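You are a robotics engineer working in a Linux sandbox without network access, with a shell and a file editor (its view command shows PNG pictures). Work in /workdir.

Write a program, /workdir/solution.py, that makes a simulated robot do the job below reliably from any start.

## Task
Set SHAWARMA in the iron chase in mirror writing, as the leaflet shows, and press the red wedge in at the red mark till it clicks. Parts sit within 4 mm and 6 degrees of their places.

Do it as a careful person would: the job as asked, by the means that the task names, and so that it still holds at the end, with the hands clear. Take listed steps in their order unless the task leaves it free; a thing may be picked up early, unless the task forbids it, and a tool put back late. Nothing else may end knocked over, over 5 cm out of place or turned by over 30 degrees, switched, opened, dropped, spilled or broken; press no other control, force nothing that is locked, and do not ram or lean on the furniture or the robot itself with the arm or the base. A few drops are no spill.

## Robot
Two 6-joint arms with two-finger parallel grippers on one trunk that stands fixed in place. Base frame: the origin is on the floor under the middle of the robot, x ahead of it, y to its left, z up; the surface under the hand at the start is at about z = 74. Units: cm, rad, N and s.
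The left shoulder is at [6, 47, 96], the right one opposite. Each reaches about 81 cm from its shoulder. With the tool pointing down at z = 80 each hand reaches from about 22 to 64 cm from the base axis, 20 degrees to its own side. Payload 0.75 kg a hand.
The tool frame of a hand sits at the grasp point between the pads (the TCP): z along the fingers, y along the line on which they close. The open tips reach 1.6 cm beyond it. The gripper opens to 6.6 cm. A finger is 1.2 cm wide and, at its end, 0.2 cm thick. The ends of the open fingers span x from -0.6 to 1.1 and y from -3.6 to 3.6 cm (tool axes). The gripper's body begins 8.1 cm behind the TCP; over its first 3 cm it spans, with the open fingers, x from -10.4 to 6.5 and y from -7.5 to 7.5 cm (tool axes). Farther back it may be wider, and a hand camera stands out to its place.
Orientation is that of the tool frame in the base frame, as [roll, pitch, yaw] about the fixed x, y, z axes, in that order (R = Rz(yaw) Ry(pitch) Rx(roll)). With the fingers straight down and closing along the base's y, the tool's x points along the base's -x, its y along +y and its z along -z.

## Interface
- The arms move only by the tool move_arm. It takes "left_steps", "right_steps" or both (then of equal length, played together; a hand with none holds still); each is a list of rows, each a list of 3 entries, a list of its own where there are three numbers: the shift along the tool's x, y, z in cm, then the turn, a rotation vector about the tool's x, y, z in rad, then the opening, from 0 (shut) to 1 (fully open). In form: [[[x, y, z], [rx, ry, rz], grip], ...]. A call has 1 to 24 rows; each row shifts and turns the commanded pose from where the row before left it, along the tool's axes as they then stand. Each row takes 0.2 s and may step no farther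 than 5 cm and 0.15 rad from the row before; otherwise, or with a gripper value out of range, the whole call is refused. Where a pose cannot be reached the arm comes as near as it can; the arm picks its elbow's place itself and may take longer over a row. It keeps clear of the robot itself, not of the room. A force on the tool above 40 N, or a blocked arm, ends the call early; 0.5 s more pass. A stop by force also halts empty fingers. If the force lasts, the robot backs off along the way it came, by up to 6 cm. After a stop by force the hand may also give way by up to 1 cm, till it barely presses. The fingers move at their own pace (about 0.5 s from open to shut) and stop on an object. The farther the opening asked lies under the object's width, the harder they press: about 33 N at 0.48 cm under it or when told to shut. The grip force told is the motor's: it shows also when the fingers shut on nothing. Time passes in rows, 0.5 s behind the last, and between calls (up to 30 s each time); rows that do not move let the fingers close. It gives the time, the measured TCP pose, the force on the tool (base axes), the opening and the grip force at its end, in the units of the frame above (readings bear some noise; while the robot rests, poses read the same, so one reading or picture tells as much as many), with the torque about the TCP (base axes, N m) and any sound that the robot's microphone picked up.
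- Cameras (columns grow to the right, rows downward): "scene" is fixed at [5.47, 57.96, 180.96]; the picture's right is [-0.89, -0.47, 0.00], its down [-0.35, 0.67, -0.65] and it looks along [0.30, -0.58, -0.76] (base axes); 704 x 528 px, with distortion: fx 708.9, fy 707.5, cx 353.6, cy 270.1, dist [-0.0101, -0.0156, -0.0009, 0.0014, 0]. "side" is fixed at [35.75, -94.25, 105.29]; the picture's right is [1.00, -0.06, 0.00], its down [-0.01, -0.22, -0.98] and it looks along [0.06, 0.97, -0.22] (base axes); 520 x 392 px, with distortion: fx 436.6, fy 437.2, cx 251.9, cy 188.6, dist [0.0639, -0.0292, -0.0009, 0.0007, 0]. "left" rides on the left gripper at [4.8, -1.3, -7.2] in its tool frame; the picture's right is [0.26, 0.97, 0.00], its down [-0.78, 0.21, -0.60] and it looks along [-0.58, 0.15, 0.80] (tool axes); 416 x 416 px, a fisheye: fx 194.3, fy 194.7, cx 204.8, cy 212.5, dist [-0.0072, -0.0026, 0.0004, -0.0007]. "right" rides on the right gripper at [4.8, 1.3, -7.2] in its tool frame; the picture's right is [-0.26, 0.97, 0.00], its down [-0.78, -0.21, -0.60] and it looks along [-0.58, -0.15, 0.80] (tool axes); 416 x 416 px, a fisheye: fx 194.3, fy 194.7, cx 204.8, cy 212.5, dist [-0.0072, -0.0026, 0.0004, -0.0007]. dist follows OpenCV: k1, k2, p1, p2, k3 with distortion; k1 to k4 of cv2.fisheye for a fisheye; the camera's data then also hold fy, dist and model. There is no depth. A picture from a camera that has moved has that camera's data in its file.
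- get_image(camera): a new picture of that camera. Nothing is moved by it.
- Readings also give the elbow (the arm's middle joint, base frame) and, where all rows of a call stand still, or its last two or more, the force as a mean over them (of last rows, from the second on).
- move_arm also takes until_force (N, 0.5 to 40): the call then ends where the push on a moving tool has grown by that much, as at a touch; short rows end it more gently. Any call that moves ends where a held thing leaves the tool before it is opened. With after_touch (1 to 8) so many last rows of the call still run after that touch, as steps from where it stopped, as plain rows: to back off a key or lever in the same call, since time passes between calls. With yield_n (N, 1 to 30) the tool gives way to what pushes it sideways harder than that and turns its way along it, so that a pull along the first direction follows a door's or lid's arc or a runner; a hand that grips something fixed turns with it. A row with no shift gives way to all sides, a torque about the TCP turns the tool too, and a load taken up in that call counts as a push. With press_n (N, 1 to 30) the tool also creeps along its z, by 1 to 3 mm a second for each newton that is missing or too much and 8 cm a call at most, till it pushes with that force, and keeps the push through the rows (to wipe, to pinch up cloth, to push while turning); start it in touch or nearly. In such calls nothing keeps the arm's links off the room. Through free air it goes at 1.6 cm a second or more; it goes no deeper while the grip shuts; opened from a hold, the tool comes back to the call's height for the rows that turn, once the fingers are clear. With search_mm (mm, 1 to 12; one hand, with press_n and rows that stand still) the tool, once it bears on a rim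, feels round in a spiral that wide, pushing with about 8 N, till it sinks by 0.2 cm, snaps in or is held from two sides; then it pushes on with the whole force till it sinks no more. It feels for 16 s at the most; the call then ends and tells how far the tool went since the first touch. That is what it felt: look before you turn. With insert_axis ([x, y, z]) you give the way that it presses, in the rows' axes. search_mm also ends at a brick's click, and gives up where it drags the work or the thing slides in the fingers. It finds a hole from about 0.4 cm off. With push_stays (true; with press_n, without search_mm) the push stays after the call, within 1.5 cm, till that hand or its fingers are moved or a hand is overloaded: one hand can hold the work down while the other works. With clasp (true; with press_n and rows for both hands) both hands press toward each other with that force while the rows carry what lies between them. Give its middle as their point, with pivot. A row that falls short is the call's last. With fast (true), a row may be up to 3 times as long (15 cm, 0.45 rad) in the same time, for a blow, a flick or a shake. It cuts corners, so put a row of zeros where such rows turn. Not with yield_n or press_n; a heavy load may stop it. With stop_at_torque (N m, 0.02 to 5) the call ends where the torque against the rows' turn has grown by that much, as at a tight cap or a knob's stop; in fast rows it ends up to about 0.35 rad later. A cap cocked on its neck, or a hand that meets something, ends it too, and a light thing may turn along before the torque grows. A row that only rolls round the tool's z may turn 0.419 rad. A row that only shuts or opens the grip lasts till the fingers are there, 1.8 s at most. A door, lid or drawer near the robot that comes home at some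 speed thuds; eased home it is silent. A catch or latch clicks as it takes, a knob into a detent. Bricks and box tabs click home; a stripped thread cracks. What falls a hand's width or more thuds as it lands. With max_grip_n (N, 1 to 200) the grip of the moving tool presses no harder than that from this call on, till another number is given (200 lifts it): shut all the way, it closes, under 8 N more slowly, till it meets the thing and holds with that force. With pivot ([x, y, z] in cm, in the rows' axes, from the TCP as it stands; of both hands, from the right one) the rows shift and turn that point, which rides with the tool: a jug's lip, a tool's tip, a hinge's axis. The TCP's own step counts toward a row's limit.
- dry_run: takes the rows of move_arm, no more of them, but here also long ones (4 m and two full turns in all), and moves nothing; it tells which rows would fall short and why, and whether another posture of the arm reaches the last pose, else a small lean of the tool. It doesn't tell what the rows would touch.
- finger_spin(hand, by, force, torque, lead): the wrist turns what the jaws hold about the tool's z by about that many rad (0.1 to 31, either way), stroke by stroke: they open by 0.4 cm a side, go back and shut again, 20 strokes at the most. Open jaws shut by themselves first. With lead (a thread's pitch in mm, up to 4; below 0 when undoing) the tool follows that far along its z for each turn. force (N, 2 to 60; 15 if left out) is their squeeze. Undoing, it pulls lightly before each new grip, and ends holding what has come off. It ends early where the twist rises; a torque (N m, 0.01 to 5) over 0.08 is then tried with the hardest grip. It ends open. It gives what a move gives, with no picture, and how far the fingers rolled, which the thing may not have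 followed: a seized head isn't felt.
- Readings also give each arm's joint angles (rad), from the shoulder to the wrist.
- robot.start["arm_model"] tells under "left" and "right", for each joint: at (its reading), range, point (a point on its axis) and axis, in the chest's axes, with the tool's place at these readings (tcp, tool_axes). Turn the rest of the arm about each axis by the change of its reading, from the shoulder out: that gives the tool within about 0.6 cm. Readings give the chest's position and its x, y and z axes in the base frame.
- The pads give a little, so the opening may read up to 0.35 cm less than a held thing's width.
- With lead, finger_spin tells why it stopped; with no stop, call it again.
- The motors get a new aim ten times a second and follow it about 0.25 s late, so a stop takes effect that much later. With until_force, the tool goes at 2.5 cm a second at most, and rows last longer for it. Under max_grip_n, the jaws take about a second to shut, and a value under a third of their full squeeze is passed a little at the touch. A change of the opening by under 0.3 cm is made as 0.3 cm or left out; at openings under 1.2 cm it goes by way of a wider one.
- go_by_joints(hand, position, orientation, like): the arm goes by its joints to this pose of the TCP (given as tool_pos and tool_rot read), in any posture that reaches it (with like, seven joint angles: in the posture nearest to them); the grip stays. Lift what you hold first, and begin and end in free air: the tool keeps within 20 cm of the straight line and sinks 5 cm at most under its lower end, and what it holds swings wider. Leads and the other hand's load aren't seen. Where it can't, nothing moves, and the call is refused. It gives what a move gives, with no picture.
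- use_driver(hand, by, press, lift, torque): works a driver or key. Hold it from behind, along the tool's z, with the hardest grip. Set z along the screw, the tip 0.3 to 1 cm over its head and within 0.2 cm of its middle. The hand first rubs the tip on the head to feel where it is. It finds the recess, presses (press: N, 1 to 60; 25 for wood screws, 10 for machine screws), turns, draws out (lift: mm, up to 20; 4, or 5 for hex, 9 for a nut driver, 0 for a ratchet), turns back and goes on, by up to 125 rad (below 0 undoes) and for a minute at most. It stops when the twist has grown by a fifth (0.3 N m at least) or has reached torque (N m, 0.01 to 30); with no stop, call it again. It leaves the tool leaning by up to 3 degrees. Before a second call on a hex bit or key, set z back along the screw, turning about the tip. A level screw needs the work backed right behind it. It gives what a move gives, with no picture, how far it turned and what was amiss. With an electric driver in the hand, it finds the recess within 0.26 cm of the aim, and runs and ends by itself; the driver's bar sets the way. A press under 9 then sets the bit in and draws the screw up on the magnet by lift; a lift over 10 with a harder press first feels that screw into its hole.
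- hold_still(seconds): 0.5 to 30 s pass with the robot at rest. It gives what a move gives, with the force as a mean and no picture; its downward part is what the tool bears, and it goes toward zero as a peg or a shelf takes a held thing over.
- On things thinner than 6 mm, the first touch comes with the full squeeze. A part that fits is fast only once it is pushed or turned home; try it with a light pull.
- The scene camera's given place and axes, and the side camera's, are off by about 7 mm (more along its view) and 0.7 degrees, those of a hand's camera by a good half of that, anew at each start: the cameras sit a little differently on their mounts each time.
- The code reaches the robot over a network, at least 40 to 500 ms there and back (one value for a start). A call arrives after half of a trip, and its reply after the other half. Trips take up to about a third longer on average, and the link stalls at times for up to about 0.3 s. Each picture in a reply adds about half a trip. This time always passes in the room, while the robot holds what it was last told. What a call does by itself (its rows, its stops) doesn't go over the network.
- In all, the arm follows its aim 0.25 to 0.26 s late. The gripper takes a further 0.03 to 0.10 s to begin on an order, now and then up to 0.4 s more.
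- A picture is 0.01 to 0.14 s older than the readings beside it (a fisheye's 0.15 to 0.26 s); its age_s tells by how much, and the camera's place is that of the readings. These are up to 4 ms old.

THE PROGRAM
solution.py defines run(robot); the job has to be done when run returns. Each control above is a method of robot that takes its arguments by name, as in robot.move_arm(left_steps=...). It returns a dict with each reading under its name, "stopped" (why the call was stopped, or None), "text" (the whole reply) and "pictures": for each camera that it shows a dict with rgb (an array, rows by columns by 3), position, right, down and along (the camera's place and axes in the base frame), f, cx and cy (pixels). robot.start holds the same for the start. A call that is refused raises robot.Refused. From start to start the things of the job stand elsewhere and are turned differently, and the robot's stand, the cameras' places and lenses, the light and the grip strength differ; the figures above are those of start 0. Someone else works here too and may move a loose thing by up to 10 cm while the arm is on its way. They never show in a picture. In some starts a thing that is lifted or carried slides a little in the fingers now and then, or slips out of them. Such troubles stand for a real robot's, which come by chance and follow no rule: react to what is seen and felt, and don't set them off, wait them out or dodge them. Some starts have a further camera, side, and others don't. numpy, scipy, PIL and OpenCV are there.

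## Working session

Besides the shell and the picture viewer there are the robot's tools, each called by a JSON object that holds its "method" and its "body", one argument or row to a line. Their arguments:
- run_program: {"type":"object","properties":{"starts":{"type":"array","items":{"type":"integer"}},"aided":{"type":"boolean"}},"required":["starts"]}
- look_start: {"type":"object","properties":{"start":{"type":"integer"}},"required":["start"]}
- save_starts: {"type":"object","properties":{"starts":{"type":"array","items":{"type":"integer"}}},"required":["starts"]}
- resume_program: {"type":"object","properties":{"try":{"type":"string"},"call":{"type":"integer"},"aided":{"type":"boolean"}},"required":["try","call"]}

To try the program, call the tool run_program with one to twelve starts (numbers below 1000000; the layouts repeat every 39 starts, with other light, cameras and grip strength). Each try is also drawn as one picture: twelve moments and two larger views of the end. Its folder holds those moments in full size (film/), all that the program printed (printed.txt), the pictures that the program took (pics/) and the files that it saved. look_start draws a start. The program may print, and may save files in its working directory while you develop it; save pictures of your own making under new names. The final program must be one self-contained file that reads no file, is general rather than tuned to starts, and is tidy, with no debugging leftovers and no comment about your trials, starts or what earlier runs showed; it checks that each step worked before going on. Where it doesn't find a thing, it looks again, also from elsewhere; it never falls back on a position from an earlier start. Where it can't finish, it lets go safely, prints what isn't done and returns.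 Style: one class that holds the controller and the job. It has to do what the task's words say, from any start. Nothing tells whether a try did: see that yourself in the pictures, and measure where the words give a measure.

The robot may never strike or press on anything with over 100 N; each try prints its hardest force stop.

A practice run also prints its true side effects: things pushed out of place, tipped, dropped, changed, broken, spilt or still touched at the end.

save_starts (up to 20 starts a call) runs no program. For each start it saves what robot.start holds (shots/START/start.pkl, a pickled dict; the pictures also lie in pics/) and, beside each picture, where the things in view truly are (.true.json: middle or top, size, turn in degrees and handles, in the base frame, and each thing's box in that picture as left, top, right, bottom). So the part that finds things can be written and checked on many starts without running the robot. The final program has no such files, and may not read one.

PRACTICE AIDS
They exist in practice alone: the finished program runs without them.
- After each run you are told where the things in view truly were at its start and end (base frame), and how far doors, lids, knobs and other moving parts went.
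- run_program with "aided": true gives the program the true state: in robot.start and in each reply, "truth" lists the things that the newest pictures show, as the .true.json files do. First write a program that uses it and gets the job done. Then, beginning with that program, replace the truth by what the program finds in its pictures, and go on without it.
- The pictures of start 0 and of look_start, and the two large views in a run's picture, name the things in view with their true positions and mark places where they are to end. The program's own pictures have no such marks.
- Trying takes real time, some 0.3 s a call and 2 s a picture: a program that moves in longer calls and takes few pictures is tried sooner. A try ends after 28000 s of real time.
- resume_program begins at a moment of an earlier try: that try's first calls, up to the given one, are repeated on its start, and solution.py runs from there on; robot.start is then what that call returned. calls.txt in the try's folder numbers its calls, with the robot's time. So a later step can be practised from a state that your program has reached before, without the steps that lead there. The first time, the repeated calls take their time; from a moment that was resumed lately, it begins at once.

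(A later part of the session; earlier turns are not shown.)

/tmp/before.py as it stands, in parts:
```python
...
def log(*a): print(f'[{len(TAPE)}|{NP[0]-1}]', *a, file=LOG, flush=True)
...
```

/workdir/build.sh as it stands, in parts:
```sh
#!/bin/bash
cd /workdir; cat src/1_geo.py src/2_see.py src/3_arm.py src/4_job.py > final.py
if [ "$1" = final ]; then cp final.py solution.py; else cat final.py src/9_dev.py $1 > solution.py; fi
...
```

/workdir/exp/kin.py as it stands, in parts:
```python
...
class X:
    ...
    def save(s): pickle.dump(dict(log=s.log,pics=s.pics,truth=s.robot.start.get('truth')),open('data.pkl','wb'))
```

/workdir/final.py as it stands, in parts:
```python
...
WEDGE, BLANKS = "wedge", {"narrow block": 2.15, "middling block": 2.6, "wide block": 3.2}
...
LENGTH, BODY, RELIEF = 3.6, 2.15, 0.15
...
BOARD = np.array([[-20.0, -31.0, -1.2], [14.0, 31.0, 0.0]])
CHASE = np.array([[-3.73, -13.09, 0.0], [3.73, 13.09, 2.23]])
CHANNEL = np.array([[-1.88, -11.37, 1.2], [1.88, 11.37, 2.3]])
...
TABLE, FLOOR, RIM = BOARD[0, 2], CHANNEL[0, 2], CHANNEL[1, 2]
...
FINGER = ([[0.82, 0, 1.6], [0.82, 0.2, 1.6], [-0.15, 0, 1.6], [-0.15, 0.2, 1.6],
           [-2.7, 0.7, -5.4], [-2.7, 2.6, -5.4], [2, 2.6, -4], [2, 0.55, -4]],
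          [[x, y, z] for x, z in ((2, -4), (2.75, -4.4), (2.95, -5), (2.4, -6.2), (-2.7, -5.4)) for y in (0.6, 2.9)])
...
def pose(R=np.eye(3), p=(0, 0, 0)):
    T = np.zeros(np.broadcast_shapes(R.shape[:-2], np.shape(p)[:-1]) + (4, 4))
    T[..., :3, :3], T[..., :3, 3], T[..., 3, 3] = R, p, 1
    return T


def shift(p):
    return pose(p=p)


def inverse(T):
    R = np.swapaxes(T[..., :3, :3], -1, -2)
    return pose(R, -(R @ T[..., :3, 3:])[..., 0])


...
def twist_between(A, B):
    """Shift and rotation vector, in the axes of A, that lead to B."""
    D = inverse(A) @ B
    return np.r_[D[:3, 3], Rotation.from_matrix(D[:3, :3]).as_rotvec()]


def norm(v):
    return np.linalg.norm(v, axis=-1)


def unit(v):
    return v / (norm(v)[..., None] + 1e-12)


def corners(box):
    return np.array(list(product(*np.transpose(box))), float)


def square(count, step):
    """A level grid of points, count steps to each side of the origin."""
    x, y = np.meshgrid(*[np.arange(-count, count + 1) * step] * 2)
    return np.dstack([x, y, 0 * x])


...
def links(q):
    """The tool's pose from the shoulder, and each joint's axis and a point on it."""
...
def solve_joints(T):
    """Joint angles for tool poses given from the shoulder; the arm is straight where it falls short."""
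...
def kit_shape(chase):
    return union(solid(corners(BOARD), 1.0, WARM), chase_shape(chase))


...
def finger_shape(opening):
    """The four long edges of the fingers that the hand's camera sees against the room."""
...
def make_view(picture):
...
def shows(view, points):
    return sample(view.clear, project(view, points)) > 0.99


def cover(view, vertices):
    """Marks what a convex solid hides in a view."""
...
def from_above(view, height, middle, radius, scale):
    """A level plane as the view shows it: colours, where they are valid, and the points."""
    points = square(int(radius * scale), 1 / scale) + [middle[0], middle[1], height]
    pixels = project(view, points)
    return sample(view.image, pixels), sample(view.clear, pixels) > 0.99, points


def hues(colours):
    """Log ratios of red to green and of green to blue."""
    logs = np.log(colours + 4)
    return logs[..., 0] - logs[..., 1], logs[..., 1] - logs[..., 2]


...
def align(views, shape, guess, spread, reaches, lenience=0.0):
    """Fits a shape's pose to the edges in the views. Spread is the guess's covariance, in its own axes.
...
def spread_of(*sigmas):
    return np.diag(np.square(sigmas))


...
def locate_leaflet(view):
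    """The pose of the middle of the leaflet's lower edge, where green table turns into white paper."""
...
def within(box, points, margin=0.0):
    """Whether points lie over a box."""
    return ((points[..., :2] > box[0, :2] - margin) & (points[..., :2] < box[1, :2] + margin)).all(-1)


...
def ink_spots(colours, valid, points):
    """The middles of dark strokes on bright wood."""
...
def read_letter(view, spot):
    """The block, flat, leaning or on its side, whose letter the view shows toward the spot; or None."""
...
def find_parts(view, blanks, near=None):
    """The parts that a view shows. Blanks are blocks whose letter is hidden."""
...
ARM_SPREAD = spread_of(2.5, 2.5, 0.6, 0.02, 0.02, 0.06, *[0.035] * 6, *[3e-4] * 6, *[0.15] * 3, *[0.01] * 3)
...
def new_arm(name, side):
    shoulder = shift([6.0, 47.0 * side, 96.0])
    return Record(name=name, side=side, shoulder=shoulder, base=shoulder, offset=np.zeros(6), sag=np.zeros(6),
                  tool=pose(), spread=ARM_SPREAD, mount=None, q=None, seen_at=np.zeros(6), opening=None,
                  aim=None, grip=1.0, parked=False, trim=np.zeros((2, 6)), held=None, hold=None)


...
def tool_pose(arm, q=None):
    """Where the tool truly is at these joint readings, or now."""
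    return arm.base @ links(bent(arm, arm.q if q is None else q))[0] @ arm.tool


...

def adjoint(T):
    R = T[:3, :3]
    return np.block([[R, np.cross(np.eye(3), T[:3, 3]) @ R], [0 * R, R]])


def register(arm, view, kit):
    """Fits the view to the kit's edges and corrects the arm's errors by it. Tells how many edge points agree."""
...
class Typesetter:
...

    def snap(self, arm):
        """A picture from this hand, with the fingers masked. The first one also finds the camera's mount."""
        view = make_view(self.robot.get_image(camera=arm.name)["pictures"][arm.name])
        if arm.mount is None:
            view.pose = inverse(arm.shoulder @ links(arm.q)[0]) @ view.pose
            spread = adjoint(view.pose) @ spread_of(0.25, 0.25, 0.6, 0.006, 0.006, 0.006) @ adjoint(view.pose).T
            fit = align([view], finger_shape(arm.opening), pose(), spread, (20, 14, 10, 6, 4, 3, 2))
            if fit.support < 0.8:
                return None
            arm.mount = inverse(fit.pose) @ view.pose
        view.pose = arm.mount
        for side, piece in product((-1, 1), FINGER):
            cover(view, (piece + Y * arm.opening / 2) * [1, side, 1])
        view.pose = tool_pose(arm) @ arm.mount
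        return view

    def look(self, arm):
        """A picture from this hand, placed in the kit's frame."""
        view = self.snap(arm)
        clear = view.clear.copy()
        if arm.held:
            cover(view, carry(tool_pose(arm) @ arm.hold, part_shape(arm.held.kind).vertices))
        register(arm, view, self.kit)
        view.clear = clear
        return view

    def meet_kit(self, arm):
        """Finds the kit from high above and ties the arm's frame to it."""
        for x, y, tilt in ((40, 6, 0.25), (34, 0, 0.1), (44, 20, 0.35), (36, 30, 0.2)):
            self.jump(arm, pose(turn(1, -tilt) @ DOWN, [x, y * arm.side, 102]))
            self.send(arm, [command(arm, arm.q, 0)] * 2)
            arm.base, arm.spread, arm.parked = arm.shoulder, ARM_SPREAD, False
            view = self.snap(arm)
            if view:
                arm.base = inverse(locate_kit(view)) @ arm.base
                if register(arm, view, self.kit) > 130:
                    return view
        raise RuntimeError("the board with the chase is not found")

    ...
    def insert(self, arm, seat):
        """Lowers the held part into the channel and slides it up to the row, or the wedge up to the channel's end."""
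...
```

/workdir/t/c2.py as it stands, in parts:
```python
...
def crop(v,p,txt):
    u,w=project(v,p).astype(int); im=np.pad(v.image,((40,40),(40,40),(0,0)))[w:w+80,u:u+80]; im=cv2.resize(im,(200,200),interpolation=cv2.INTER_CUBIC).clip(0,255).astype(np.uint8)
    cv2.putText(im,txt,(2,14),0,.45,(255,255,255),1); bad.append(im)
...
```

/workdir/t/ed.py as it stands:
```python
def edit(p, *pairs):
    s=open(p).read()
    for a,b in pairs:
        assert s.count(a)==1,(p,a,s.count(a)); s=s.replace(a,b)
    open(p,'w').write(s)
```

View /workdir/v/s.png

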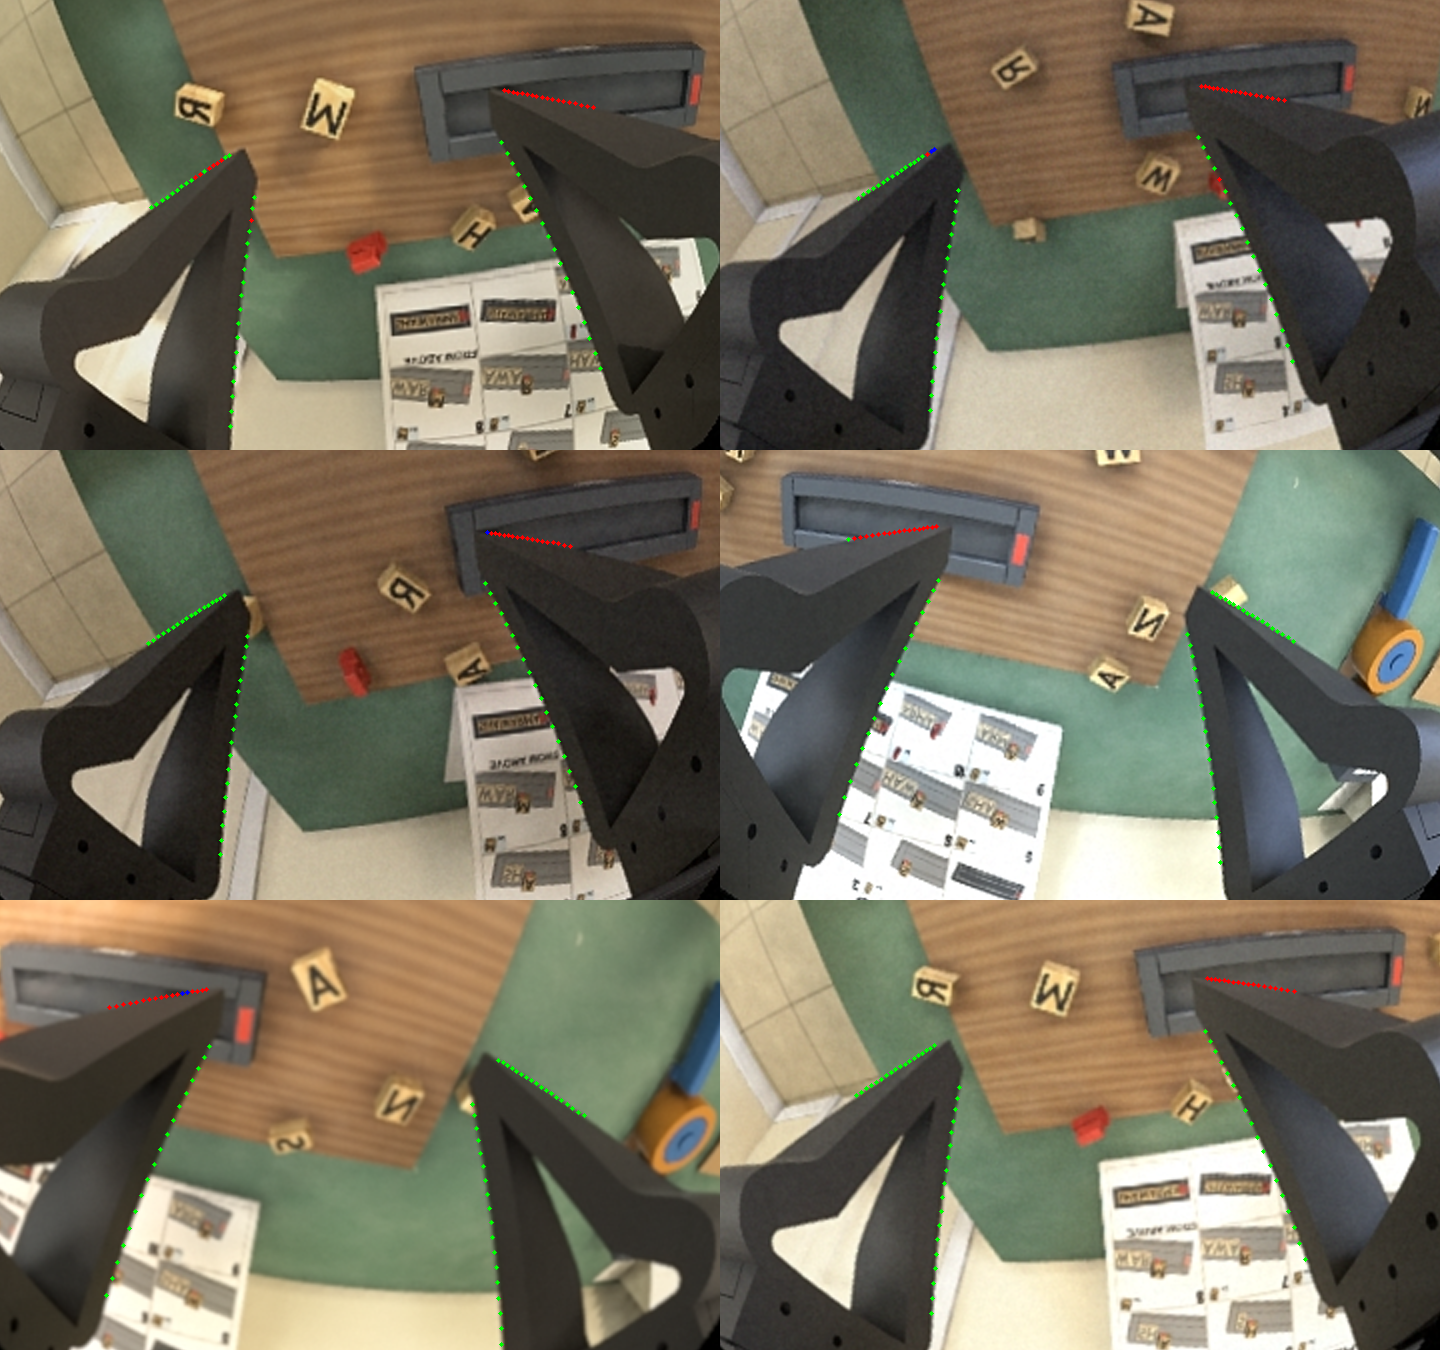

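```bash
cd /workdir; cat src/9_dev.py | head -90; grep -n "def locate_kit" src/*.py
```

```text
# ---- development hooks ----
import pickle, time, traceback, os, sys
np.set_printoptions(precision=2, suppress=True, linewidth=220)
LOG = open(os.environ.get('DEVLOG', 'log.txt'), 'w'); TAPE = []; MOVES = []; NP = [0]
def log(*a): print(f'[{len(TAPE)}|{NP[0]-1}]', *a, file=LOG, flush=True)
def desc(p): return f"{p.kind}@{p.pose[:3,3]} yaw{np.degrees(heading(p.pose[:3,0])):.0f} t{np.degrees(np.arccos(min(1,p.pose[2,2]))):.0f} s{p.score:.2f}/{getattr(p, 'support', 0):.2f}{'' if p.flat else ' NF'}{' X' if p.examined else ''}"
class Tape:
    def __init__(s, robot): s.r = robot; s.start = {k: v for k, v in robot.start.items() if k != 'pictures'}; s.Refused = robot.Refused
    def __getattr__(s, n):
        def f(**k):
            try: r = getattr(s.r, n)(**k)
            except s.Refused as e:
                TAPE.append((n, str(e))); log('REFUSED', n, e); raise
            TAPE.append((n, r)); NP[0] += n == 'get_image'
            extra = [l for l in r['text'].split('\n') if not l.startswith(('time', 'left_', 'right_', 'chest', 'left joints', 'right joints', 'stops so far'))]
            if extra and n != 'get_image': log('TEXT', extra)
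            return r
        return f
def wrap(name, after=None, before=None):
    f = getattr(Typesetter, name)
    def g(s, *a, **k):
        c = before(s, *a, **k) if before else None
        try: r = f(s, *a, **k)
        except InterruptedError as e:
            if name in ('pick', 'insert', 'check_hold'): log(' FAIL', name, e, desc(LAST[0]), [(a_.opening, a_.force) for a_ in s.arms if not a_.parked])
            raise
        if after: after(s, r, c, *a, **k)
        return r
    setattr(Typesetter, name, g)
_note = Typesetter.note
def note(s, reply):
    _note(s, reply); s.reply = reply
    for a in s.arms: a.force = np.array(reply[a.name + '_ft_force'])
Typesetter.note = note
_register, _track = register, track
def register(arm, view, kit):
    T = tool_pose(arm); n = _register(arm, view, kit); d = tool_pose(arm)[:3, 3] - T[:3, 3]
    if n == 0 or norm(d) > .12 or sys._getframe(1).f_code.co_name == 'meet_kit': log('  reg', arm.name, n, d)
    return n
LAST = [None]
def track(*a, **k):
    r = _track(*a, **k)
    if sys._getframe(1).f_code.co_name == 'spot' or 'check_hold' in (sys._getframe(1).f_code.co_name, sys._getframe(2).f_code.co_name): LAST[0] = r
    return r
wrap('survey', lambda s, r, c: log('SURVEY leaflet', s.leaflet[:2, 3], round(heading(s.leaflet[:3, 0]), 2), 'kit', [inverse(robot_frame(a))[:3, 3] for a in s.arms], *['\n     ' + desc(p) for p in s.parts]))
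wrap('follow', lambda s, r, c, arm, path, free=True: MOVES.append(dict(h=arm.name, q0=c[0], trim=c[1], path=np.array(path), q=arm.q, free=free, held=bool(arm.held), j=s.reply[arm.name + '_joint angles'], f=arm.force)), lambda s, arm, *a, **k: (arm.q, arm.trim.copy()))
wrap('plan', lambda s, r, c, part: log('PLAN', ORDER[len(s.row)], desc(part), r.arm.name, 'span', r.span, 'back %.2f' % (r.hold[2, 3] - 1.6), 'roll %.1f' % twist_between(r.grasp, inverse(r.hold))[3], 'tilt %.0f' % np.degrees(np.arccos(min(1, -(part.pose @ r.grasp)[2, 2]))), 'reach %.1f' % norm(stretch(r.arm, part.pose @ r.grasp)), 'rest' if r.rest is not None else '', '' if r.rest is None else r.rest[:3, 3], '%.1fs' % (time.process_time() - c)), lambda *a: time.process_time())
wrap('pick', lambda s, r, c, part, st: log(' pick', r, desc(LAST[0]), 'moved', part.pose[:3, 3] - c, 'miss', tool_pose(st.arm)[:3, 3] - (part.pose @ st.grasp)[:3, 3], st.arm.opening), lambda s, part, st: part.pose[:3, 3].copy())
wrap('check_hold', lambda s, r, c, arm, v: log('  hold', r, twist_between(c, arm.hold), 'at', (inverse(s.chase) @ tool_pose(arm) @ arm.hold)[:3, 3], arm.force), lambda s, arm, v: arm.hold)
wrap('sweep', lambda s, r, c, arm, T, *a: log('  sweep', c, '->', tool_pose(arm)[:3, 3] - T[:3, 3], 'z', (tool_pose(arm) @ arm.hold)[2, 3].round(2), arm.force, 'reach %.1f' % norm(stretch(arm, T))), lambda s, arm, T, *a: tool_pose(arm)[:3, 3] - T[:3, 3])
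wrap('let_go', lambda s, r, c, arm: log('  letgo at', c[0], c[1], '->', desc(r), 'seat', s.seats(len(s.row))[0, :3, 3], 'chase', s.chase[:2, 3]), lambda s, arm: ((tool_pose(arm) @ arm.hold)[:3, 3], arm.force))
wrap('insert')
def _s(s, r, c, arm, aims):
    f = sys._getframe(2)
    if f.f_code.co_name == 'press' and 'force' in f.f_locals: log('press', f.f_locals['force'], tool_pose(arm)[:3, 3] - f.f_locals['tool'][:3, 3], s.reply.get(arm.name + '_mean force'), f.f_locals['tool'][:3, 2], s.clicked)
wrap('send', _s)
wrap('check_row', lambda s, r, c: log('CHECKROW', len(s.row)))
wrap('find_chase', lambda s, r, c, a: log('FINDCHASE', s.chase[:2, 3]))
wrap('examine', lambda s, r, c, part: log('EXAMINE', desc(part), '->', [desc(p) for p in s.parts if apart(p, part) < 3]))
def _n(s, r, c, *a, **k):
    gone = [desc(p) for p in c if all(apart(p, o) > 1 or p.kind != o.kind for o in s.parts)]; new = [desc(p) for p in s.parts if all(apart(p, o) > 1 or p.kind != o.kind for o in c)]
    if NP[0] > 10 or gone: log(' notice gone', gone, 'new', new)
wrap('notice', _n, lambda s, *a, **k: list(s.parts))
def run(robot):
    t = Tape(robot); t0 = time.time()
    try: Typesetter(t).run()
    except Exception: log(traceback.format_exc()); print(traceback.format_exc()[-300:])
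    log('END cpu %.0f real %.0f' % (time.process_time(), time.time() - t0))
    for n, r in TAPE:
        if n == 'get_image':
            for p in r['pictures'].values(): p['rgb'] = None
    pickle.dump((t.start, TAPE, MOVES), open('tape.pkl', 'wb'))
src/2_see.py:243:def locate_kit(view):
```

```bash
cd /workdir; cp -r src src_v024; python - <<'E'
exec(open('t/ed.py').read())
edit('src/2_see.py',('''def locate_kit(view):''','''def locate_fingers(view, opening):
    """The best fit of the fingers to a view whose pose is roughly known in the tool's frame."""
    spread = adjoint(view.pose) @ spread_of(0.25, 0.25, 0.6, 0.006, 0.006, 0.006) @ adjoint(view.pose).T
    guesses = shift(square(2, 0.4).reshape(-1, 3) @ view.pose[:3, :3].T)
    fits = [align([view], finger_shape(opening), guess, spread, (20, 14, 10, 6, 4, 3, 2)) for guess in guesses]
    return max(fits, key=lambda fit: fit.support - 3 * norm(twist_between(pose(), fit.pose)[3:]))


def locate_kit(view):'''))
edit('src/3_arm.py',('''def adjoint(T):
    R = T[:3, :3]
    return np.block([[R, np.cross(np.eye(3), T[:3, 3]) @ R], [0 * R, R]])


''',''))
edit('src/1_geo.py',('''def norm(v):''','''def adjoint(T):
    R = T[:3, :3]
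    return np.block([[R, np.cross(np.eye(3), T[:3, 3]) @ R], [0 * R, R]])


def norm(v):'''))
edit('src/4_job.py',('''    def snap(self, arm):
        """A picture from this hand, with the fingers masked. The first one also finds the camera's mount."""
        view = make_view(self.robot.get_image(camera=arm.name)["pictures"][arm.name])
        if arm.mount is None:
            view.pose = inverse(arm.shoulder @ links(arm.q)[0]) @ view.pose
            spread = adjoint(view.pose) @ spread_of(0.25, 0.25, 0.6, 0.006, 0.006, 0.006) @ adjoint(view.pose).T
            fit = align([view], finger_shape(arm.opening), pose(), spread, (20, 14, 10, 6, 4, 3, 2))
            if fit.support < 0.8:
                return None
            arm.mount = inverse(fit.pose) @ view.pose
''','''    def snap(self, arm, calibrate=False):
        """A picture from this hand, with the fingers masked. They also serve to calibrate the camera's mount."""
        view = make_view(self.robot.get_image(camera=arm.name)["pictures"][arm.name])
        if calibrate:
            view.pose = inverse(arm.shoulder @ links(arm.q)[0]) @ view.pose
            fingers = locate_fingers(view, arm.opening)
            if fingers.support >= arm.mount_support:
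                arm.mount, arm.mount_support = inverse(fingers.pose) @ view.pose, fingers.support
'''),('''        """Finds the kit from high above and ties the arm's frame to it."""
        for x, y, tilt in ((40, 6, 0.25), (34, 0, 0.1), (44, 20, 0.35), (36, 30, 0.2)):
''','''        """Finds the kit from high above and ties the arm's frame to it. A second round settles for a poorer match."""
        stations = (40, 6, 0.25), (34, 0, 0.1), (44, 20, 0.35), (36, 30, 0.2)
        for demand, (x, y, tilt) in product((0.85, 0.6), stations):
'''),('''            view = self.snap(arm)
            if view:
                arm.base = inverse(locate_kit(view)) @ arm.base
                if register(arm, view, self.kit) > 130:
                    return view
''','''            view = self.snap(arm, calibrate=True)
            arm.base = inverse(locate_kit(view)) @ arm.base
            if arm.mount_support > demand and register(arm, view, self.kit) > 170 * demand:
                return view
        arm.base = arm.shoulder
'''))
edit('src/3_arm.py',('''tool=pose(), spread=ARM_SPREAD, mount=None, q=None, seen_at=np.zeros(6), opening=None,
                  aim=None, grip=1.0,''','''tool=pose(), spread=ARM_SPREAD, mount=None, mount_support=0.0, q=None, seen_at=np.zeros(6),
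                  opening=None, aim=None, grip=1.0,'''))
E
./build.sh
cat > t/k1.py <<'E'
import sys, json, glob, pickle, os, time
import numpy as np
from PIL import Image
exec(open('final.py').read())
np.set_printoptions(precision=3,suppress=True,linewidth=170)
def load(p):
    d=json.load(open(p[:-4]+'.json')); d['rgb']=np.array(Image.open(p).convert('RGB')); return d
st=pickle.load(open('shots/0/start.pkl','rb'))
NOM={}
for name,side in (('left',1),('right',-1)):
    T=pose(Rotation.from_euler('xyz',st[name+'_tool_rot']).as_matrix(),st[name+'_tool_pos'])
    NOM[name]=inverse(T)@make_view(st['pictures'][name]).pose
KIT=kit_shape(pose())
def meet(d,name,T=None):
    arm=new_arm(name,1 if name=='left' else -1); arm.opening=6.59
    view=make_view(d)
    arm.q=solve_joints(inverse(arm.shoulder)@(view.pose@inverse(NOM[name]) if T is None else T))
    view.pose = inverse(arm.shoulder @ links(arm.q)[0]) @ view.pose
    spread = adjoint(view.pose) @ spread_of(0.25, 0.25, 0.6, 0.006, 0.006, 0.006) @ adjoint(view.pose).T
    one = align([view], finger_shape(arm.opening), pose(), spread, (20, 14, 10, 6, 4, 3, 2))
    fit = locate_fingers(view,arm.opening)
    fit.diff=twist_between(one.pose,fit.pose); fit.one=one.support
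    arm.mount = inverse(fit.pose) @ view.pose
    fit.off=twist_between(view.pose,arm.mount)
    view.pose = arm.mount
    for side, piece in product((-1, 1), FINGER):
        cover(view, (piece + Y * arm.opening / 2) * [1, side, 1])
    view.pose = tool_pose(arm) @ arm.mount
    K=locate_kit(view)
    arm.base = inverse(K) @ arm.base
    n=register(arm,view,KIT)
    return arm,view,fit,n,K
if __name__=='__main__':
    R=[]
    for run in sorted(glob.glob('runs/02[0-4]*')+glob.glob('runs/01[6-9]*')):
        for name in NOM:
            ps=[p for p in sorted(glob.glob(f'{run}/pics/*_{name}.png')) if '/000_' not in p]
            if not ps: continue
            arm,view,fit,n,K=meet(load(ps[0]),name)
            R.append([fit.one,fit.support,n,*fit.diff])
            if fit.one<0.86 or n<160: print(run,name,round(fit.one,2),round(fit.support,2),n,fit.off)
    R=np.array(R); print(len(R)); print(np.percentile(abs(R),[0,5,50,95,99],axis=0))
E
python t/k1.py
```

```text
1413 final.py
runs/024_start49 right 0.33 0.99 202 [ 0.687  0.517  0.556  0.001 -0.002 -0.003]
114
[[  0.329   0.945 164.      0.      0.      0.      0.      0.      0.   ]
 [  0.945   0.959 183.95    0.      0.      0.001   0.      0.      0.   ]
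 [  0.986   0.986 223.5     0.003   0.002   0.01    0.001   0.001   0.001]
 [  0.986   0.986 238.7     0.008   0.004   0.024   0.002   0.003   0.002]
 [  0.986   0.986 244.74    0.01    0.005   0.027   0.003   0.003   0.002]]
```

```bash
cd /workdir; python -c "
import json;d=json.load(open('shots/1000/pics/000_left.true.json'));print(type(d)); print(json.dumps(d)[:700])"
cat > t/k4.py <<'E'
import sys
sys.path.insert(0,'t')
from k1 import *
part,of=int(sys.argv[1]),2
out=[]
for s in sorted(map(int,os.listdir('shots')))[part::of]:
    st=pickle.load(open(f'shots/{s}/start.pkl','rb'))
    tr={}
    for cam in ('left','right','scene'):
        d=json.load(open(f'shots/{s}/pics/000_{cam}.true.json')); tr[cam]=d['things'] if isinstance(d,dict) else d
    ch=[t for c in tr for t in tr[c] if 'chase' in t['name']][0]
    O=np.array([*ch['middle'][:2],75.2])
    for name in ('left','right'):
        T=pose(Rotation.from_euler('xyz',st[name+'_tool_rot']).as_matrix(),st[name+'_tool_pos'])
        arm,view,fit,n,K=meet(st['pictures'][name],name,T)
        rec=dict(s=s,name=name,n=n,fs=fit.support,K=K[:3,3]-O,items=[],extra=[],mean=view.image[view.clear>0].mean(0))
        if n>60:
            parts=find_parts(view,False)
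            rec['leaf']=locate_leaflet(view)
            used=set()
            for t in tr[name]:
                if 'letter' in t['name'] or 'wedge' in t['name']:
                    kind=WEDGE if 'wedge' in t['name'] else t['name'].split()[1].upper()
                    m=np.array(t['middle'])-O
                    vis=shows(view,m+corners([[-2.2,-2.2,-1],[2.2,2.2,1.2]])).all() and shows(view,m[None]).all()
                    ray=view.pose[:3,3]-m
                    near=[i for i,p in enumerate(parts) if norm(p.pose[:2,3]-m[:2])<1.8]
                    used|=set(near)
                    p=parts[near[0]] if near else None
                    rec['items'].append(dict(kind=kind,m=m,vis=vis,dist=norm(ray),up=unit(ray)[2],got=p and p.kind,score=p and p.score))
            rec['extra']=[(p.kind,p.pose[:3,3]) for i,p in enumerate(parts) if i not in used]
        out.append(rec)
pickle.dump(out,open(f'/tmp/k4_{part}.pkl','wb'))
E
export OMP_NUM_THREADS=1 OPENBLAS_NUM_THREADS=1; time (python t/k4.py 0 & python t/k4.py 1; wait)
```

```text
<class 'dict'>
{"time_s": 0.0, "things": [{"name": "letter s block", "centre": [51.6, 22.5, 76.3], "size": [2.0, 3.6, 2.3], "yaw": -29.0, "tilt": 0, "foot_top_z": [75.2, 77.5], "box": [211, 193, 229, 211]}, {"name": "letter h block", "centre": [47.9, 14.3, 76.3], "size": [2.4, 3.6, 2.3], "yaw": -123.0, "tilt": 0, "foot_top_z": [75.2, 77.5], "box": [175, 171, 195, 193]}, {"name": "letter a block", "centre": [48.1, -17.9, 76.3], "size": [2.6, 3.6, 2.3], "yaw": 97.0, "tilt": 0, "foot_top_z": [75.2, 77.5]}, {"name": "letter w block", "centre": [31.5, 9.2, 76.3], "size": [3.4, 3.6, 2.3], "yaw": -89.0, "tilt": 0, "foot_top_z": [75.2, 77.5], "box": [155, 88, 178, 113]}, {"name": "letter a block", "centre": [31.4,Traceback (most recent call last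):
  File "/workdir/t/k4.py", line 12, in <module>
    O=np.array([*ch['middle'][:2],75.2])
                 ~~^^^^^^^^^^
KeyError: 'middle'
Traceback (most recent call last):
  File "/workdir/t/k4.py", line 12, in <module>
    O=np.array([*ch['middle'][:2],75.2])
                 ~~^^^^^^^^^^
KeyError: 'middle'

real	0m0.431s
user	0m0.666s
sys	0m0.088s
```

```bash
cd /workdir; sed -i "s/'middle'/'centre'/g; s/got=p and p.kind/tilt=t.get('tilt'),got=p and p.kind/" t/k4.py
export OMP_NUM_THREADS=1 OPENBLAS_NUM_THREADS=1; time (python t/k4.py 0 & python t/k4.py 1; wait)
cat > t/k5.py <<'E'
import pickle, numpy as np
np.set_printoptions(precision=1,suppress=True,linewidth=170)
R=sum((pickle.load(open(f'/tmp/k4_{i}.pkl','rb')) for i in (0,1)),[])
R.sort(key=lambda r:r['s'])
print('n',np.percentile([r['n'] for r in R],[0,1,5,25,50]))
print('low',[(r['s'],r['name'][0],r['n'],r['K'][:2].round().tolist()) for r in R if r['n']<90])
I=[(r,i) for r in R for i in r['items'] if i['vis'] and i['up']>0.68 and i['dist']<36]
print(len(I),'right',sum(i['got']==i['kind'] for r,i in I))
for r,i in I:
    if i['got']!=i['kind']: print(r['s'],r['name'],i['kind'],i['got'],i['m'],'d%.0f up%.2f'%(i['dist'],i['up']),'tilt',i['tilt'])
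print('extra',[(r['s'],r['name'][0],k,p.round(1).tolist()) for r in R for k,p in r['extra'] if p[0]<17])
E
python t/k5.py
```

```text
n [  0.   0.  89. 167. 191.]
low [(0, 'r', 71, [2.0, -2.0]), (15, 'r', 0, [18.0, -13.0]), (16, 'r', 86, [2.0, 1.0]), (26, 'r', 89, [2.0, 1.0]), (29, 'r', 0, [10.0, -35.0]), (31, 'r', 0, [20.0, -9.0]), (1006, 'r', 0, [19.0, -9.0]), (1028, 'r', 83, [2.0, -2.0]), (1029, 'r', 0, [17.0, -12.0]), (1037, 'r', 66, [2.0, 1.0]), (1040, 'r', 0, [20.0, -2.0]), (1045, 'r', 0, [23.0, -12.0]), (1068, 'r', 0, [21.0, -23.0]), (1073, 'r', 0, [-10.0, -42.0]), (1079, 'r', 0, [22.0, -4.0]), (1084, 'r', 0, [21.0, -12.0]), (1107, 'r', 0, [16.0, -12.0]), (1123, 'r', 0, [18.0, -17.0]), (1134, 'r', 0, [4.0, -40.0]), (1146, 'r', 0, [18.0, -11.0]), (1157, 'r', 89, [3.0, 1.0])]
556 right 500
5 right H None [ 15.7 -19.4   0.5] d36 up0.80 tilt 23
12 left S None [-19.8  20.7   1.1] d35 up0.99 tilt 0
15 left E None [-13.    0.    1.1] d35 up0.99 tilt 0
21 left E None [-13.    0.    1.1] d36 up0.97 tilt 0
22 right H None [-8.4 -4.6  1.1] d32 up0.89 tilt 0
22 right R None [  2.  -17.9   1.1] d33 up0.87 tilt 0
22 right E None [-13.    0.    1.1] d34 up0.84 tilt 0
30 right E None [-13.    0.    1.1] d32 up0.86 tilt 0
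38 left A None [ 0.4 33.9  0.1] d33 up0.85 tilt 90
1004 right W None [  9.  -10.2   1.1] d35 up0.79 tilt 0
1005 right M None [  2.9 -20.5   1.1] d32 up0.86 tilt 0
1006 left S None [-2.6 16.9  1.1] d31 up0.91 tilt 0
1006 left W None [10.6 13.1  1.1] d35 up0.81 tilt 0
1006 left E None [-13.    0.    1.1] d29 up0.97 tilt 0
1016 right A None [  3.  -33.5   0.1] d33 up0.94 tilt 90
1018 left A None [-16.3  18.    1.1] d33 up0.98 tilt 0
1018 left E None [-13.    0.    1.1] d35 up0.94 tilt 0
1020 left H None [-15.5  16.    1.1] d35 up0.99 tilt 0
1024 left H None [-12.3  18.4   1.1] d29 up0.98 tilt 0
1027 right A None [ -8.3 -28.8   1.1] d35 up0.97 tilt 0
1027 right R None [ -6.7 -10.2   1.1] d36 up0.94 tilt 0
1036 left E None [-13.    0.    1.1] d35 up0.98 tilt 0
1040 left H None [-4.6 16.5  1.1] d34 up0.79 tilt 0
1040 left A None [13.6 -2.   1.1] d35 up0.78 tilt 0
1047 right H None [-11.7 -14.5   1.1] d32 up0.97 tilt 0
1047 right A None [-7.3 -8.8  1.1] d34 up0.92 tilt 0
1047 right R None [ -7.4 -21.8   1.1] d31 up1.00 tilt 0
1048 left A None [-8.6 14.8  1.1] d36 up0.99 tilt 0
1049 left E None [-13.    0.    1.1] d34 up0.99 tilt 0
1058 right E None [-13.    0.    1.1] d36 up0.96 tilt 0
1062 left H None [-18.3   8.2   1.1] d31 up0.96 tilt 0
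1064 left H None [-6.5 19.8  1.1] d34 up0.87 tilt 0
1067 left E None [-13.    0.    1.1] d31 up0.96 tilt 0
1071 right A None [-13.4  -6.1   1.1] d33 up0.97 tilt 0
1071 right E None [-13.    0.    1.1] d35 up0.92 tilt 0
1074 right R None [ -1.5 -20.    1.1] d34 up1.00 tilt 0
1081 right A None [ -2.2 -33.9   0.1] d35 up0.97 tilt 90
1084 left S None [-2.6 16.9  1.1] d32 up0.87 tilt 0
1084 left H None [-15.6  -7.1   1.1] d31 up0.92 tilt 0
1084 left A None [-18.7   5.5   1.1] d30 up0.93 tilt 0
1084 left E None [-13.    0.    1.1] d29 up0.98 tilt 0
1085 left S None [-18.1  -0.7   1.1] d36 up0.98 tilt 0
1089 right H None [  4.4 -34.6   0. ] d33 up0.94 tilt 90
1103 left E None [-13.    0.    1.1] d35 up0.99 tilt 0
1117 right E None [-13.    0.    1.1] d34 up0.92 tilt 0
1120 right A None [ -2.2 -33.9   0.1] d36 up0.98 tilt 90
1125 left S None [-15.6  23.9   1.1] d35 up0.94 tilt 0
1133 left E None [-13.    0.    1.1] d34 up0.93 tilt 0
1134 left E None [-13.    0.    1.1] d34 up1.00 tilt 0
1135 left A None [-16.3  18.    1.1] d34 up0.98 tilt 0
1135 left E None [-13.    0.    1.1] d35 up0.95 tilt 0
1136 right E None [-13.    0.    1.1] d35 up0.96 tilt 0
1137 left N None [ 4.5 26.   1.1] d34 up0.80 tilt 0
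1137 left E None [-13.    0.    1.1] d32 up0.85 tilt 0
1152 right M None [ -6.4 -32.7  -0.1] d36 up0.92 tilt 0
1159 right A None [ -2.2 -33.9   0.1] d34 up0.96 tilt 90
extra [(17, 'l', 'A', [0.2, -21.8, 1.3]), (1046, 'l', 'N', [5.7, 27.5, 1.3]), (1092, 'r', 'A', [7.7, -34.3, -0.0]), (1131, 'l', 'M', [-17.3, -25.8, 1.2]), (1137, 'r', 'A', [-3.2, 18.9, 1.0]), (1153, 'r', 'A', [14.2, -12.9, 1.0])]
real	3m16.776s
user	6m15.151s
sys	0m4.252s
```

```bash
cd /workdir; cat > t/k6.py <<'E'
import pickle, numpy as np, cv2
np.set_printoptions(precision=2,suppress=True,linewidth=170)
R=sum((pickle.load(open(f'/tmp/k4_{i}.pkl','rb')) for i in (0,1)),[])
R.sort(key=lambda r:r['s'])
rows=[]
for r in R:
    im=np.float32(pickle.load(open(f"shots/{r['s']}/start.pkl",'rb'))['pictures'][r['name']]['rgb'])
    L=np.log(cv2.GaussianBlur(im,None,2)+4); u,v=L[...,0]-L[...,1],L[...,1]-L[...,2]
    board=cv2.erode(np.uint8((u>0.17)&(u<0.6)&(im[...,0]>50)),np.ones((9,9)))>0
    board[230:]=0
    g=im.mean(2); hf=g-cv2.medianBlur(g,3)
    gm=lambda a: np.hypot(*np.gradient(a))
    yy,xx=np.indices(g.shape); ins=(np.hypot(xx-205,yy-212)<185)
    g1,g2=gm(g),gm(cv2.GaussianBlur(g,None,2)); top=ins&(g2>np.percentile(g2[ins],99))
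    rows.append([np.median(im[board],0)[1],np.median(u[board]),np.median(v[board]),hf[board].std()/g[board].mean()*100,np.median(cv2.dilate(g1,np.ones((3,3)))[top]/g2[top]),np.percentile(g[board],98)/np.percentile(g[board],20)])
rows=np.array(rows); np.save('/tmp/k6.npy',rows)
for j,n in enumerate(['bright','u','v','noise','sharp','uneven']):
    o=np.argsort(rows[:,j]); f=lambda i:f"{R[i]['s']}{R[i]['name'][0]}:{rows[i,j]:.2f}"
    print(n,'med %.2f'%np.median(rows[:,j]),'low',*map(f,o[:7]),'| high',*map(f,o[::-1][:7]))
E
python t/k6.py; python - <<'E'
from PIL import Image
L=[(1084,'left'),(1006,'left'),(1047,'right'),(22,'right'),(1137,'left'),(1040,'left'),(1027,'right'),(1071,'right')]
W=Image.new('RGB',(416*4,300*2))
for i,(s,n) in enumerate(L): W.paste(Image.open(f'/workdir/shots/{s}/pics/000_{n}.png').crop((0,0,416,300)),(416*(i%4),300*(i//4)))
W.save('/workdir/v/s.png')
E
```

```text
numpy/_core/fromnumeric.py:3860: RuntimeWarning: Mean of empty slice.
  return _methods._mean(a, axis=axis, dtype=dtype,
numpy/_core/_methods.py:136: RuntimeWarning: invalid value encountered in divide
  ret = um.true_divide(
numpy/_core/_methods.py:144: RuntimeWarning: invalid value encountered in divide
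  ret = ret.dtype.type(ret / rcount)
numpy/_core/_methods.py:222: RuntimeWarning: Degrees of freedom <= 0 for slice
  ret = _var(a, axis=axis, dtype=dtype, out=out, ddof=ddof,
numpy/_core/_methods.py:180: RuntimeWarning: invalid value encountered in divide
  arrmean = um.true_divide(arrmean, div, out=arrmean,
numpy/_core/_methods.py:214: RuntimeWarning: invalid value encountered in divide
  ret = ret.dtype.type(ret / rcount)
/workdir/t/k6.py:15: RuntimeWarning: Mean of empty slice.
  rows.append([np.median(im[board],0)[1],np.median(u[board]),np.median(v[board]),hf[board].std()/g[board].mean()*100,np.median(cv2.dilate(g1,np.ones((3,3)))[top]/g2[top]),np.percentile(g[board],98)/np.percentile(g[board],20)])
Traceback (most recent call last):
  File "/workdir/t/k6.py", line 15, in <module>
    rows.append([np.median(im[board],0)[1],np.median(u[board]),np.median(v[board]),hf[board].std()/g[board].mean()*100,np.median(cv2.dilate(g1,np.ones((3,3)))[top]/g2[top]),np.percentile(g[board],98)/np.percentile(g[board],20)])
                                                                                                                                                                             ~~~~~~~~~~~~~^^^^^^^^^^^^^
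IndexError: index -1 is out of bounds for axis 0 with size 0
```

View /workdir/v/s.png

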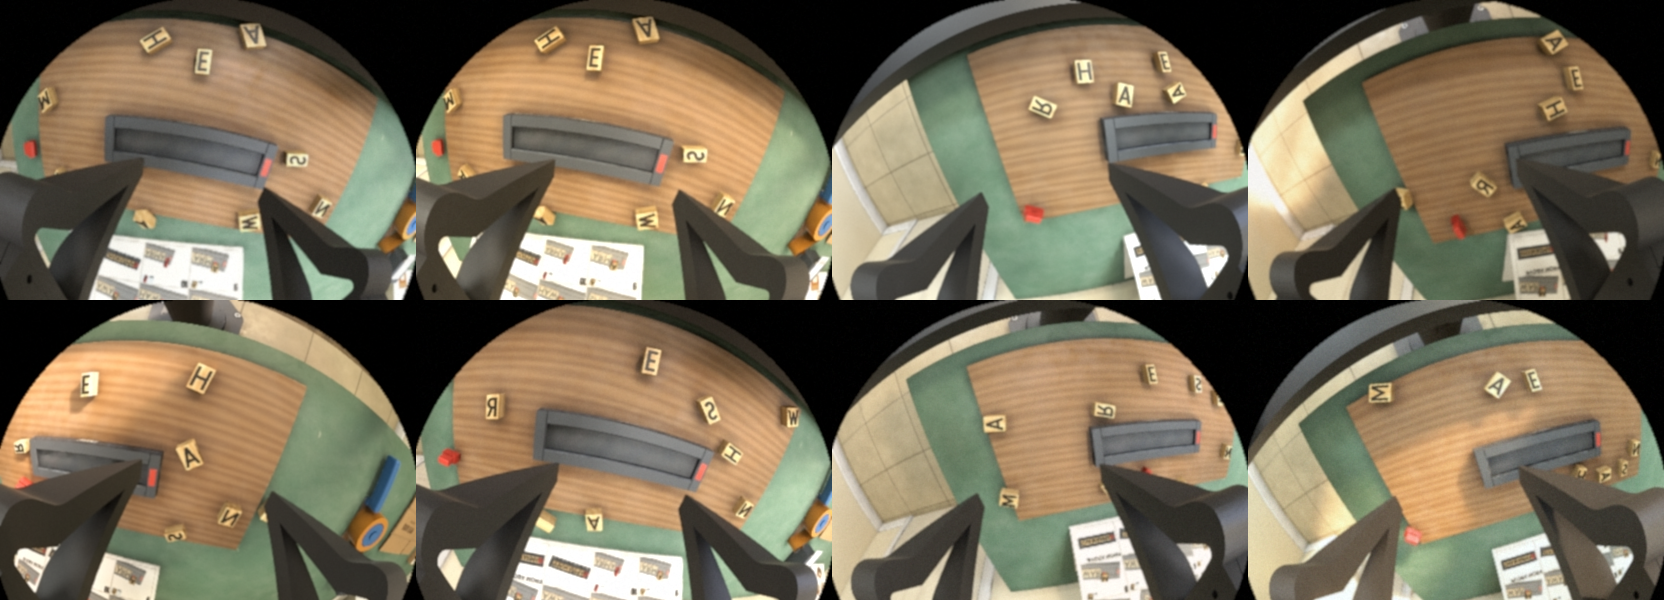

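```bash
cd /workdir; python - <<'E'
s=open('t/k6.py').read()
s=s.replace("    board[230:]=0\n","    board[230:]=0\n    if board.sum()<1500: print('little board',r['s'],r['name'],board.sum(),r['n']); rows.append([100,.3,.3,1,2,1.3]); continue\n")
open('t/k6.py','w').write(s)
E
python t/k6.py; cat > t/k7.py <<'E'
import sys
sys.path.insert(0,'t')
from k1 import *
R=sum((pickle.load(open(f'/tmp/k4_{i}.pkl','rb')) for i in (0,1)),[])
R.sort(key=lambda r:r['s'])
from collections import Counter
C=Counter()
for r in R:
    M=[i for i in r['items'] if i['vis'] and i['up']>0.68 and i['dist']<36 and i['got']!=i['kind'] and i['tilt']<45]
    if not M: continue
    st=pickle.load(open(f"shots/{r['s']}/start.pkl",'rb')); name=r['name']
    T=pose(Rotation.from_euler('xyz',st[name+'_tool_rot']).as_matrix(),st[name+'_tool_pos'])
    arm,view,fit,n,K=meet(st['pictures'][name],name,T)
    eye=view.pose[:3,3]
    spots=ink_spots(*from_above(view,BODY,eye,32,10))
    for i in M:
        near=[s for s in spots if norm(s[:2]-i['m'][:2])<1.8]
        p=read_letter(view,np.r_[i['m'][:2],BODY])
        C[bool(near),p is not None and p.kind==i['kind']]+=1
print(C)
E
python t/k7.py
```

```text
little board 1064 right 0 160
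little board 1065 left 935 181
little board 1073 right 553 0
little board 1134 right 1450 0
bright med 127.00 low 29r:66.00 1153l:75.00 1104r:78.00 1113r:79.00 21l:82.00 1042r:85.00 1065r:86.00 | high 1088l:185.00 1062r:176.00 1053l:174.00 34r:173.00 1075r:172.00 1101r:169.00 1096r:168.00
u med 0.24 low 1144r:0.18 1044r:0.18 32l:0.19 1027l:0.19 1123l:0.19 1146r:0.19 30l:0.19 | high 1005r:0.38 1153l:0.34 1017r:0.33 2l:0.33 3r:0.33 1117r:0.33 1025l:0.32
v med 0.31 low 1157r:0.21 1121l:0.22 1013r:0.23 1053l:0.23 1133l:0.23 1032l:0.24 1053r:0.24 | high 1159r:0.45 29r:0.44 13l:0.41 1118r:0.40 1005r:0.40 1137r:0.40 1119r:0.40
noise med 1.28 low 1047r:0.46 1103l:0.49 1113l:0.50 1024l:0.55 1088l:0.57 1022r:0.57 1003l:0.58 | high 1151r:5.73 1081r:4.65 23r:4.45 20r:4.18 1051l:3.95 1119r:3.90 29l:3.82
sharp med 2.82 low 22r:1.97 1134r:2.00 1064r:2.00 1073r:2.00 1065l:2.00 1021r:2.05 21r:2.06 | high 27r:3.74 1137r:3.68 1057l:3.60 14r:3.58 1014r:3.58 1061r:3.55 20l:3.55
uneven med 1.35 low 1146r:1.18 31r:1.18 1027l:1.18 1144r:1.18 1075l:1.19 1041r:1.19 1147r:1.19 | high 29r:3.43 1068r:2.07 1030r:1.92 1078r:1.92 1078l:1.87 1008l:1.84 1118l:1.83
Counter({(False, True): 43, (True, False): 6, (False, False): 1})
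```

```bash
cd /workdir; cat > t/k8.py <<'E'
import sys
sys.path.insert(0,'t')
from k1 import *
out=[]
for s in sorted(map(int,os.listdir('shots')))[int(sys.argv[1])::2]:
    st=pickle.load(open(f'shots/{s}/start.pkl','rb'))
    tr={c:json.load(open(f'shots/{s}/pics/000_{c}.true.json'))['things'] for c in ('left','right','scene')}
    ch=[t for c in tr for t in tr[c] if 'chase' in t['name']][0]
    O=np.array([*ch['centre'][:2],75.2])
    for name in ('left','right'):
        T=pose(Rotation.from_euler('xyz',st[name+'_tool_rot']).as_matrix(),st[name+'_tool_pos'])
        arm,view,fit,n,K=meet(st['pictures'][name],name,T)
        d=vars(view); d['image']=np.uint8(d['image']); d['clear']=np.uint8(d['clear'])
        out.append(dict(s=s,name=name,n=n,view=d,O=O,things=tr[name],raw=T@arm.mount,all=sum(tr.values(),[])))
pickle.dump(out,open(f'/tmp/k8_{sys.argv[1]}.pkl','wb'))
E
export OMP_NUM_THREADS=1 OPENBLAS_NUM_THREADS=1; time (python t/k8.py 0 & python t/k8.py 1; wait)
cat > t/kv.py <<'E'
import pickle, numpy as np, sys
exec(open('/workdir/final.py').read())
np.set_printoptions(precision=2,suppress=True,linewidth=170)
V=sum((pickle.load(open(f'/tmp/k8_{i}.pkl','rb')) for i in (0,1)),[]); V.sort(key=lambda r:r['s'])
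def vw(r):
    d=dict(r['view']); d['image']=np.float32(d['image']); d['clear']=np.float32(d['clear']); return Record(**d)
E
cat > t/k9.py <<'E'
exec(open('t/kv.py').read())
rows=[];ids=[]
for r in V:
    if r['n']<100: continue
    view=vw(r); col,val,P=from_above(view,0,(0,0),42,2); u,v=hues(col)
    b=val&within(BOARD,P,-2)&~within(CHASE,P,3); t=val&~within(BOARD,P,2)&(P[...,0]>-19)&(P[...,0]<15)&(abs(P[...,1])<37)
    c2,v2,P2=from_above(view,RIM,(0,0),15,4); cu,cv=hues(c2); c=v2&within(CHASE,P2,-.4)&~within(CHANNEL,P2,.4)
    yy,xx=np.indices(view.clear.shape); f=(view.clear==0)&(np.hypot(xx-205,yy-212)<185)&(yy<350); fu,fv=hues(view.image)
    rows.append([np.median(a[m]) for a,m in ((u,b),(v,b),(u,t),(v,t),(cu,c),(cv,c),(fu,f),(fv,f))]); ids.append(f"{r['s']}{r['name'][0]}")
rows=np.array(rows); print('board u v, table u v, chase u v, finger u v'); print(np.nanpercentile(rows,[0,1,5,50,95,99,100],axis=0)); print(np.nanstd(rows,0))
ok=~np.isnan(rows).any(1); print(np.corrcoef(rows[ok].T))
for j in (0,1):
    o=np.argsort(rows[:,j]); print([ids[i] for i in o[:6]],[ids[i] for i in o[::-1][:6]])
E
python t/k9.py 2>/dev/null
```

```text
board u v, table u v, chase u v, finger u v
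[[ 0.14  0.22 -0.28  0.09 -0.11 -0.08 -0.06 -0.05]
 [ 0.17  0.24 -0.26  0.11 -0.1  -0.07 -0.05  0.02]
 [ 0.19  0.25 -0.23  0.14 -0.07 -0.05 -0.02  0.04]
 [ 0.24  0.32 -0.17  0.2  -0.01  0.01  0.04  0.11]
 [ 0.3   0.38 -0.11  0.26  0.05  0.07  0.11  0.2 ]
 [ 0.33  0.4  -0.08  0.29  0.07  0.09  0.14  0.22]
 [ 0.39  0.45 -0.03  0.31  0.12  0.14  0.19  0.25]]
[0.04 0.04 0.04 0.04 0.04 0.04 0.04 0.05]
[[1.   0.72 0.88 0.67 0.93 0.68 0.84 0.48]
 [0.72 1.   0.65 0.91 0.69 0.94 0.64 0.71]
 [0.88 0.65 1.   0.62 0.95 0.71 0.9  0.6 ]
 [0.67 0.91 0.62 1.   0.66 0.89 0.63 0.67]
 [0.93 0.69 0.95 0.66 1.   0.74 0.94 0.62]
 [0.68 0.94 0.71 0.89 0.74 1.   0.72 0.81]
 [0.84 0.64 0.9  0.63 0.94 0.72 1.   0.74]
 [0.48 0.71 0.6  0.67 0.62 0.81 0.74 1.  ]]
['1064r', '1065l', '1044l', '1044r', '1066r', '1144r'] ['1005r', '1017r', '1153l', '2l', '3r', '1117r']
['1044l', '32r', '1121l', '1013r', '1133l', '12r'] ['1159r', '1005r', '13l', '1118r', '1137r', '1119r']
real	0m56.836s
user	1m49.280s
sys	0m2.040s
```

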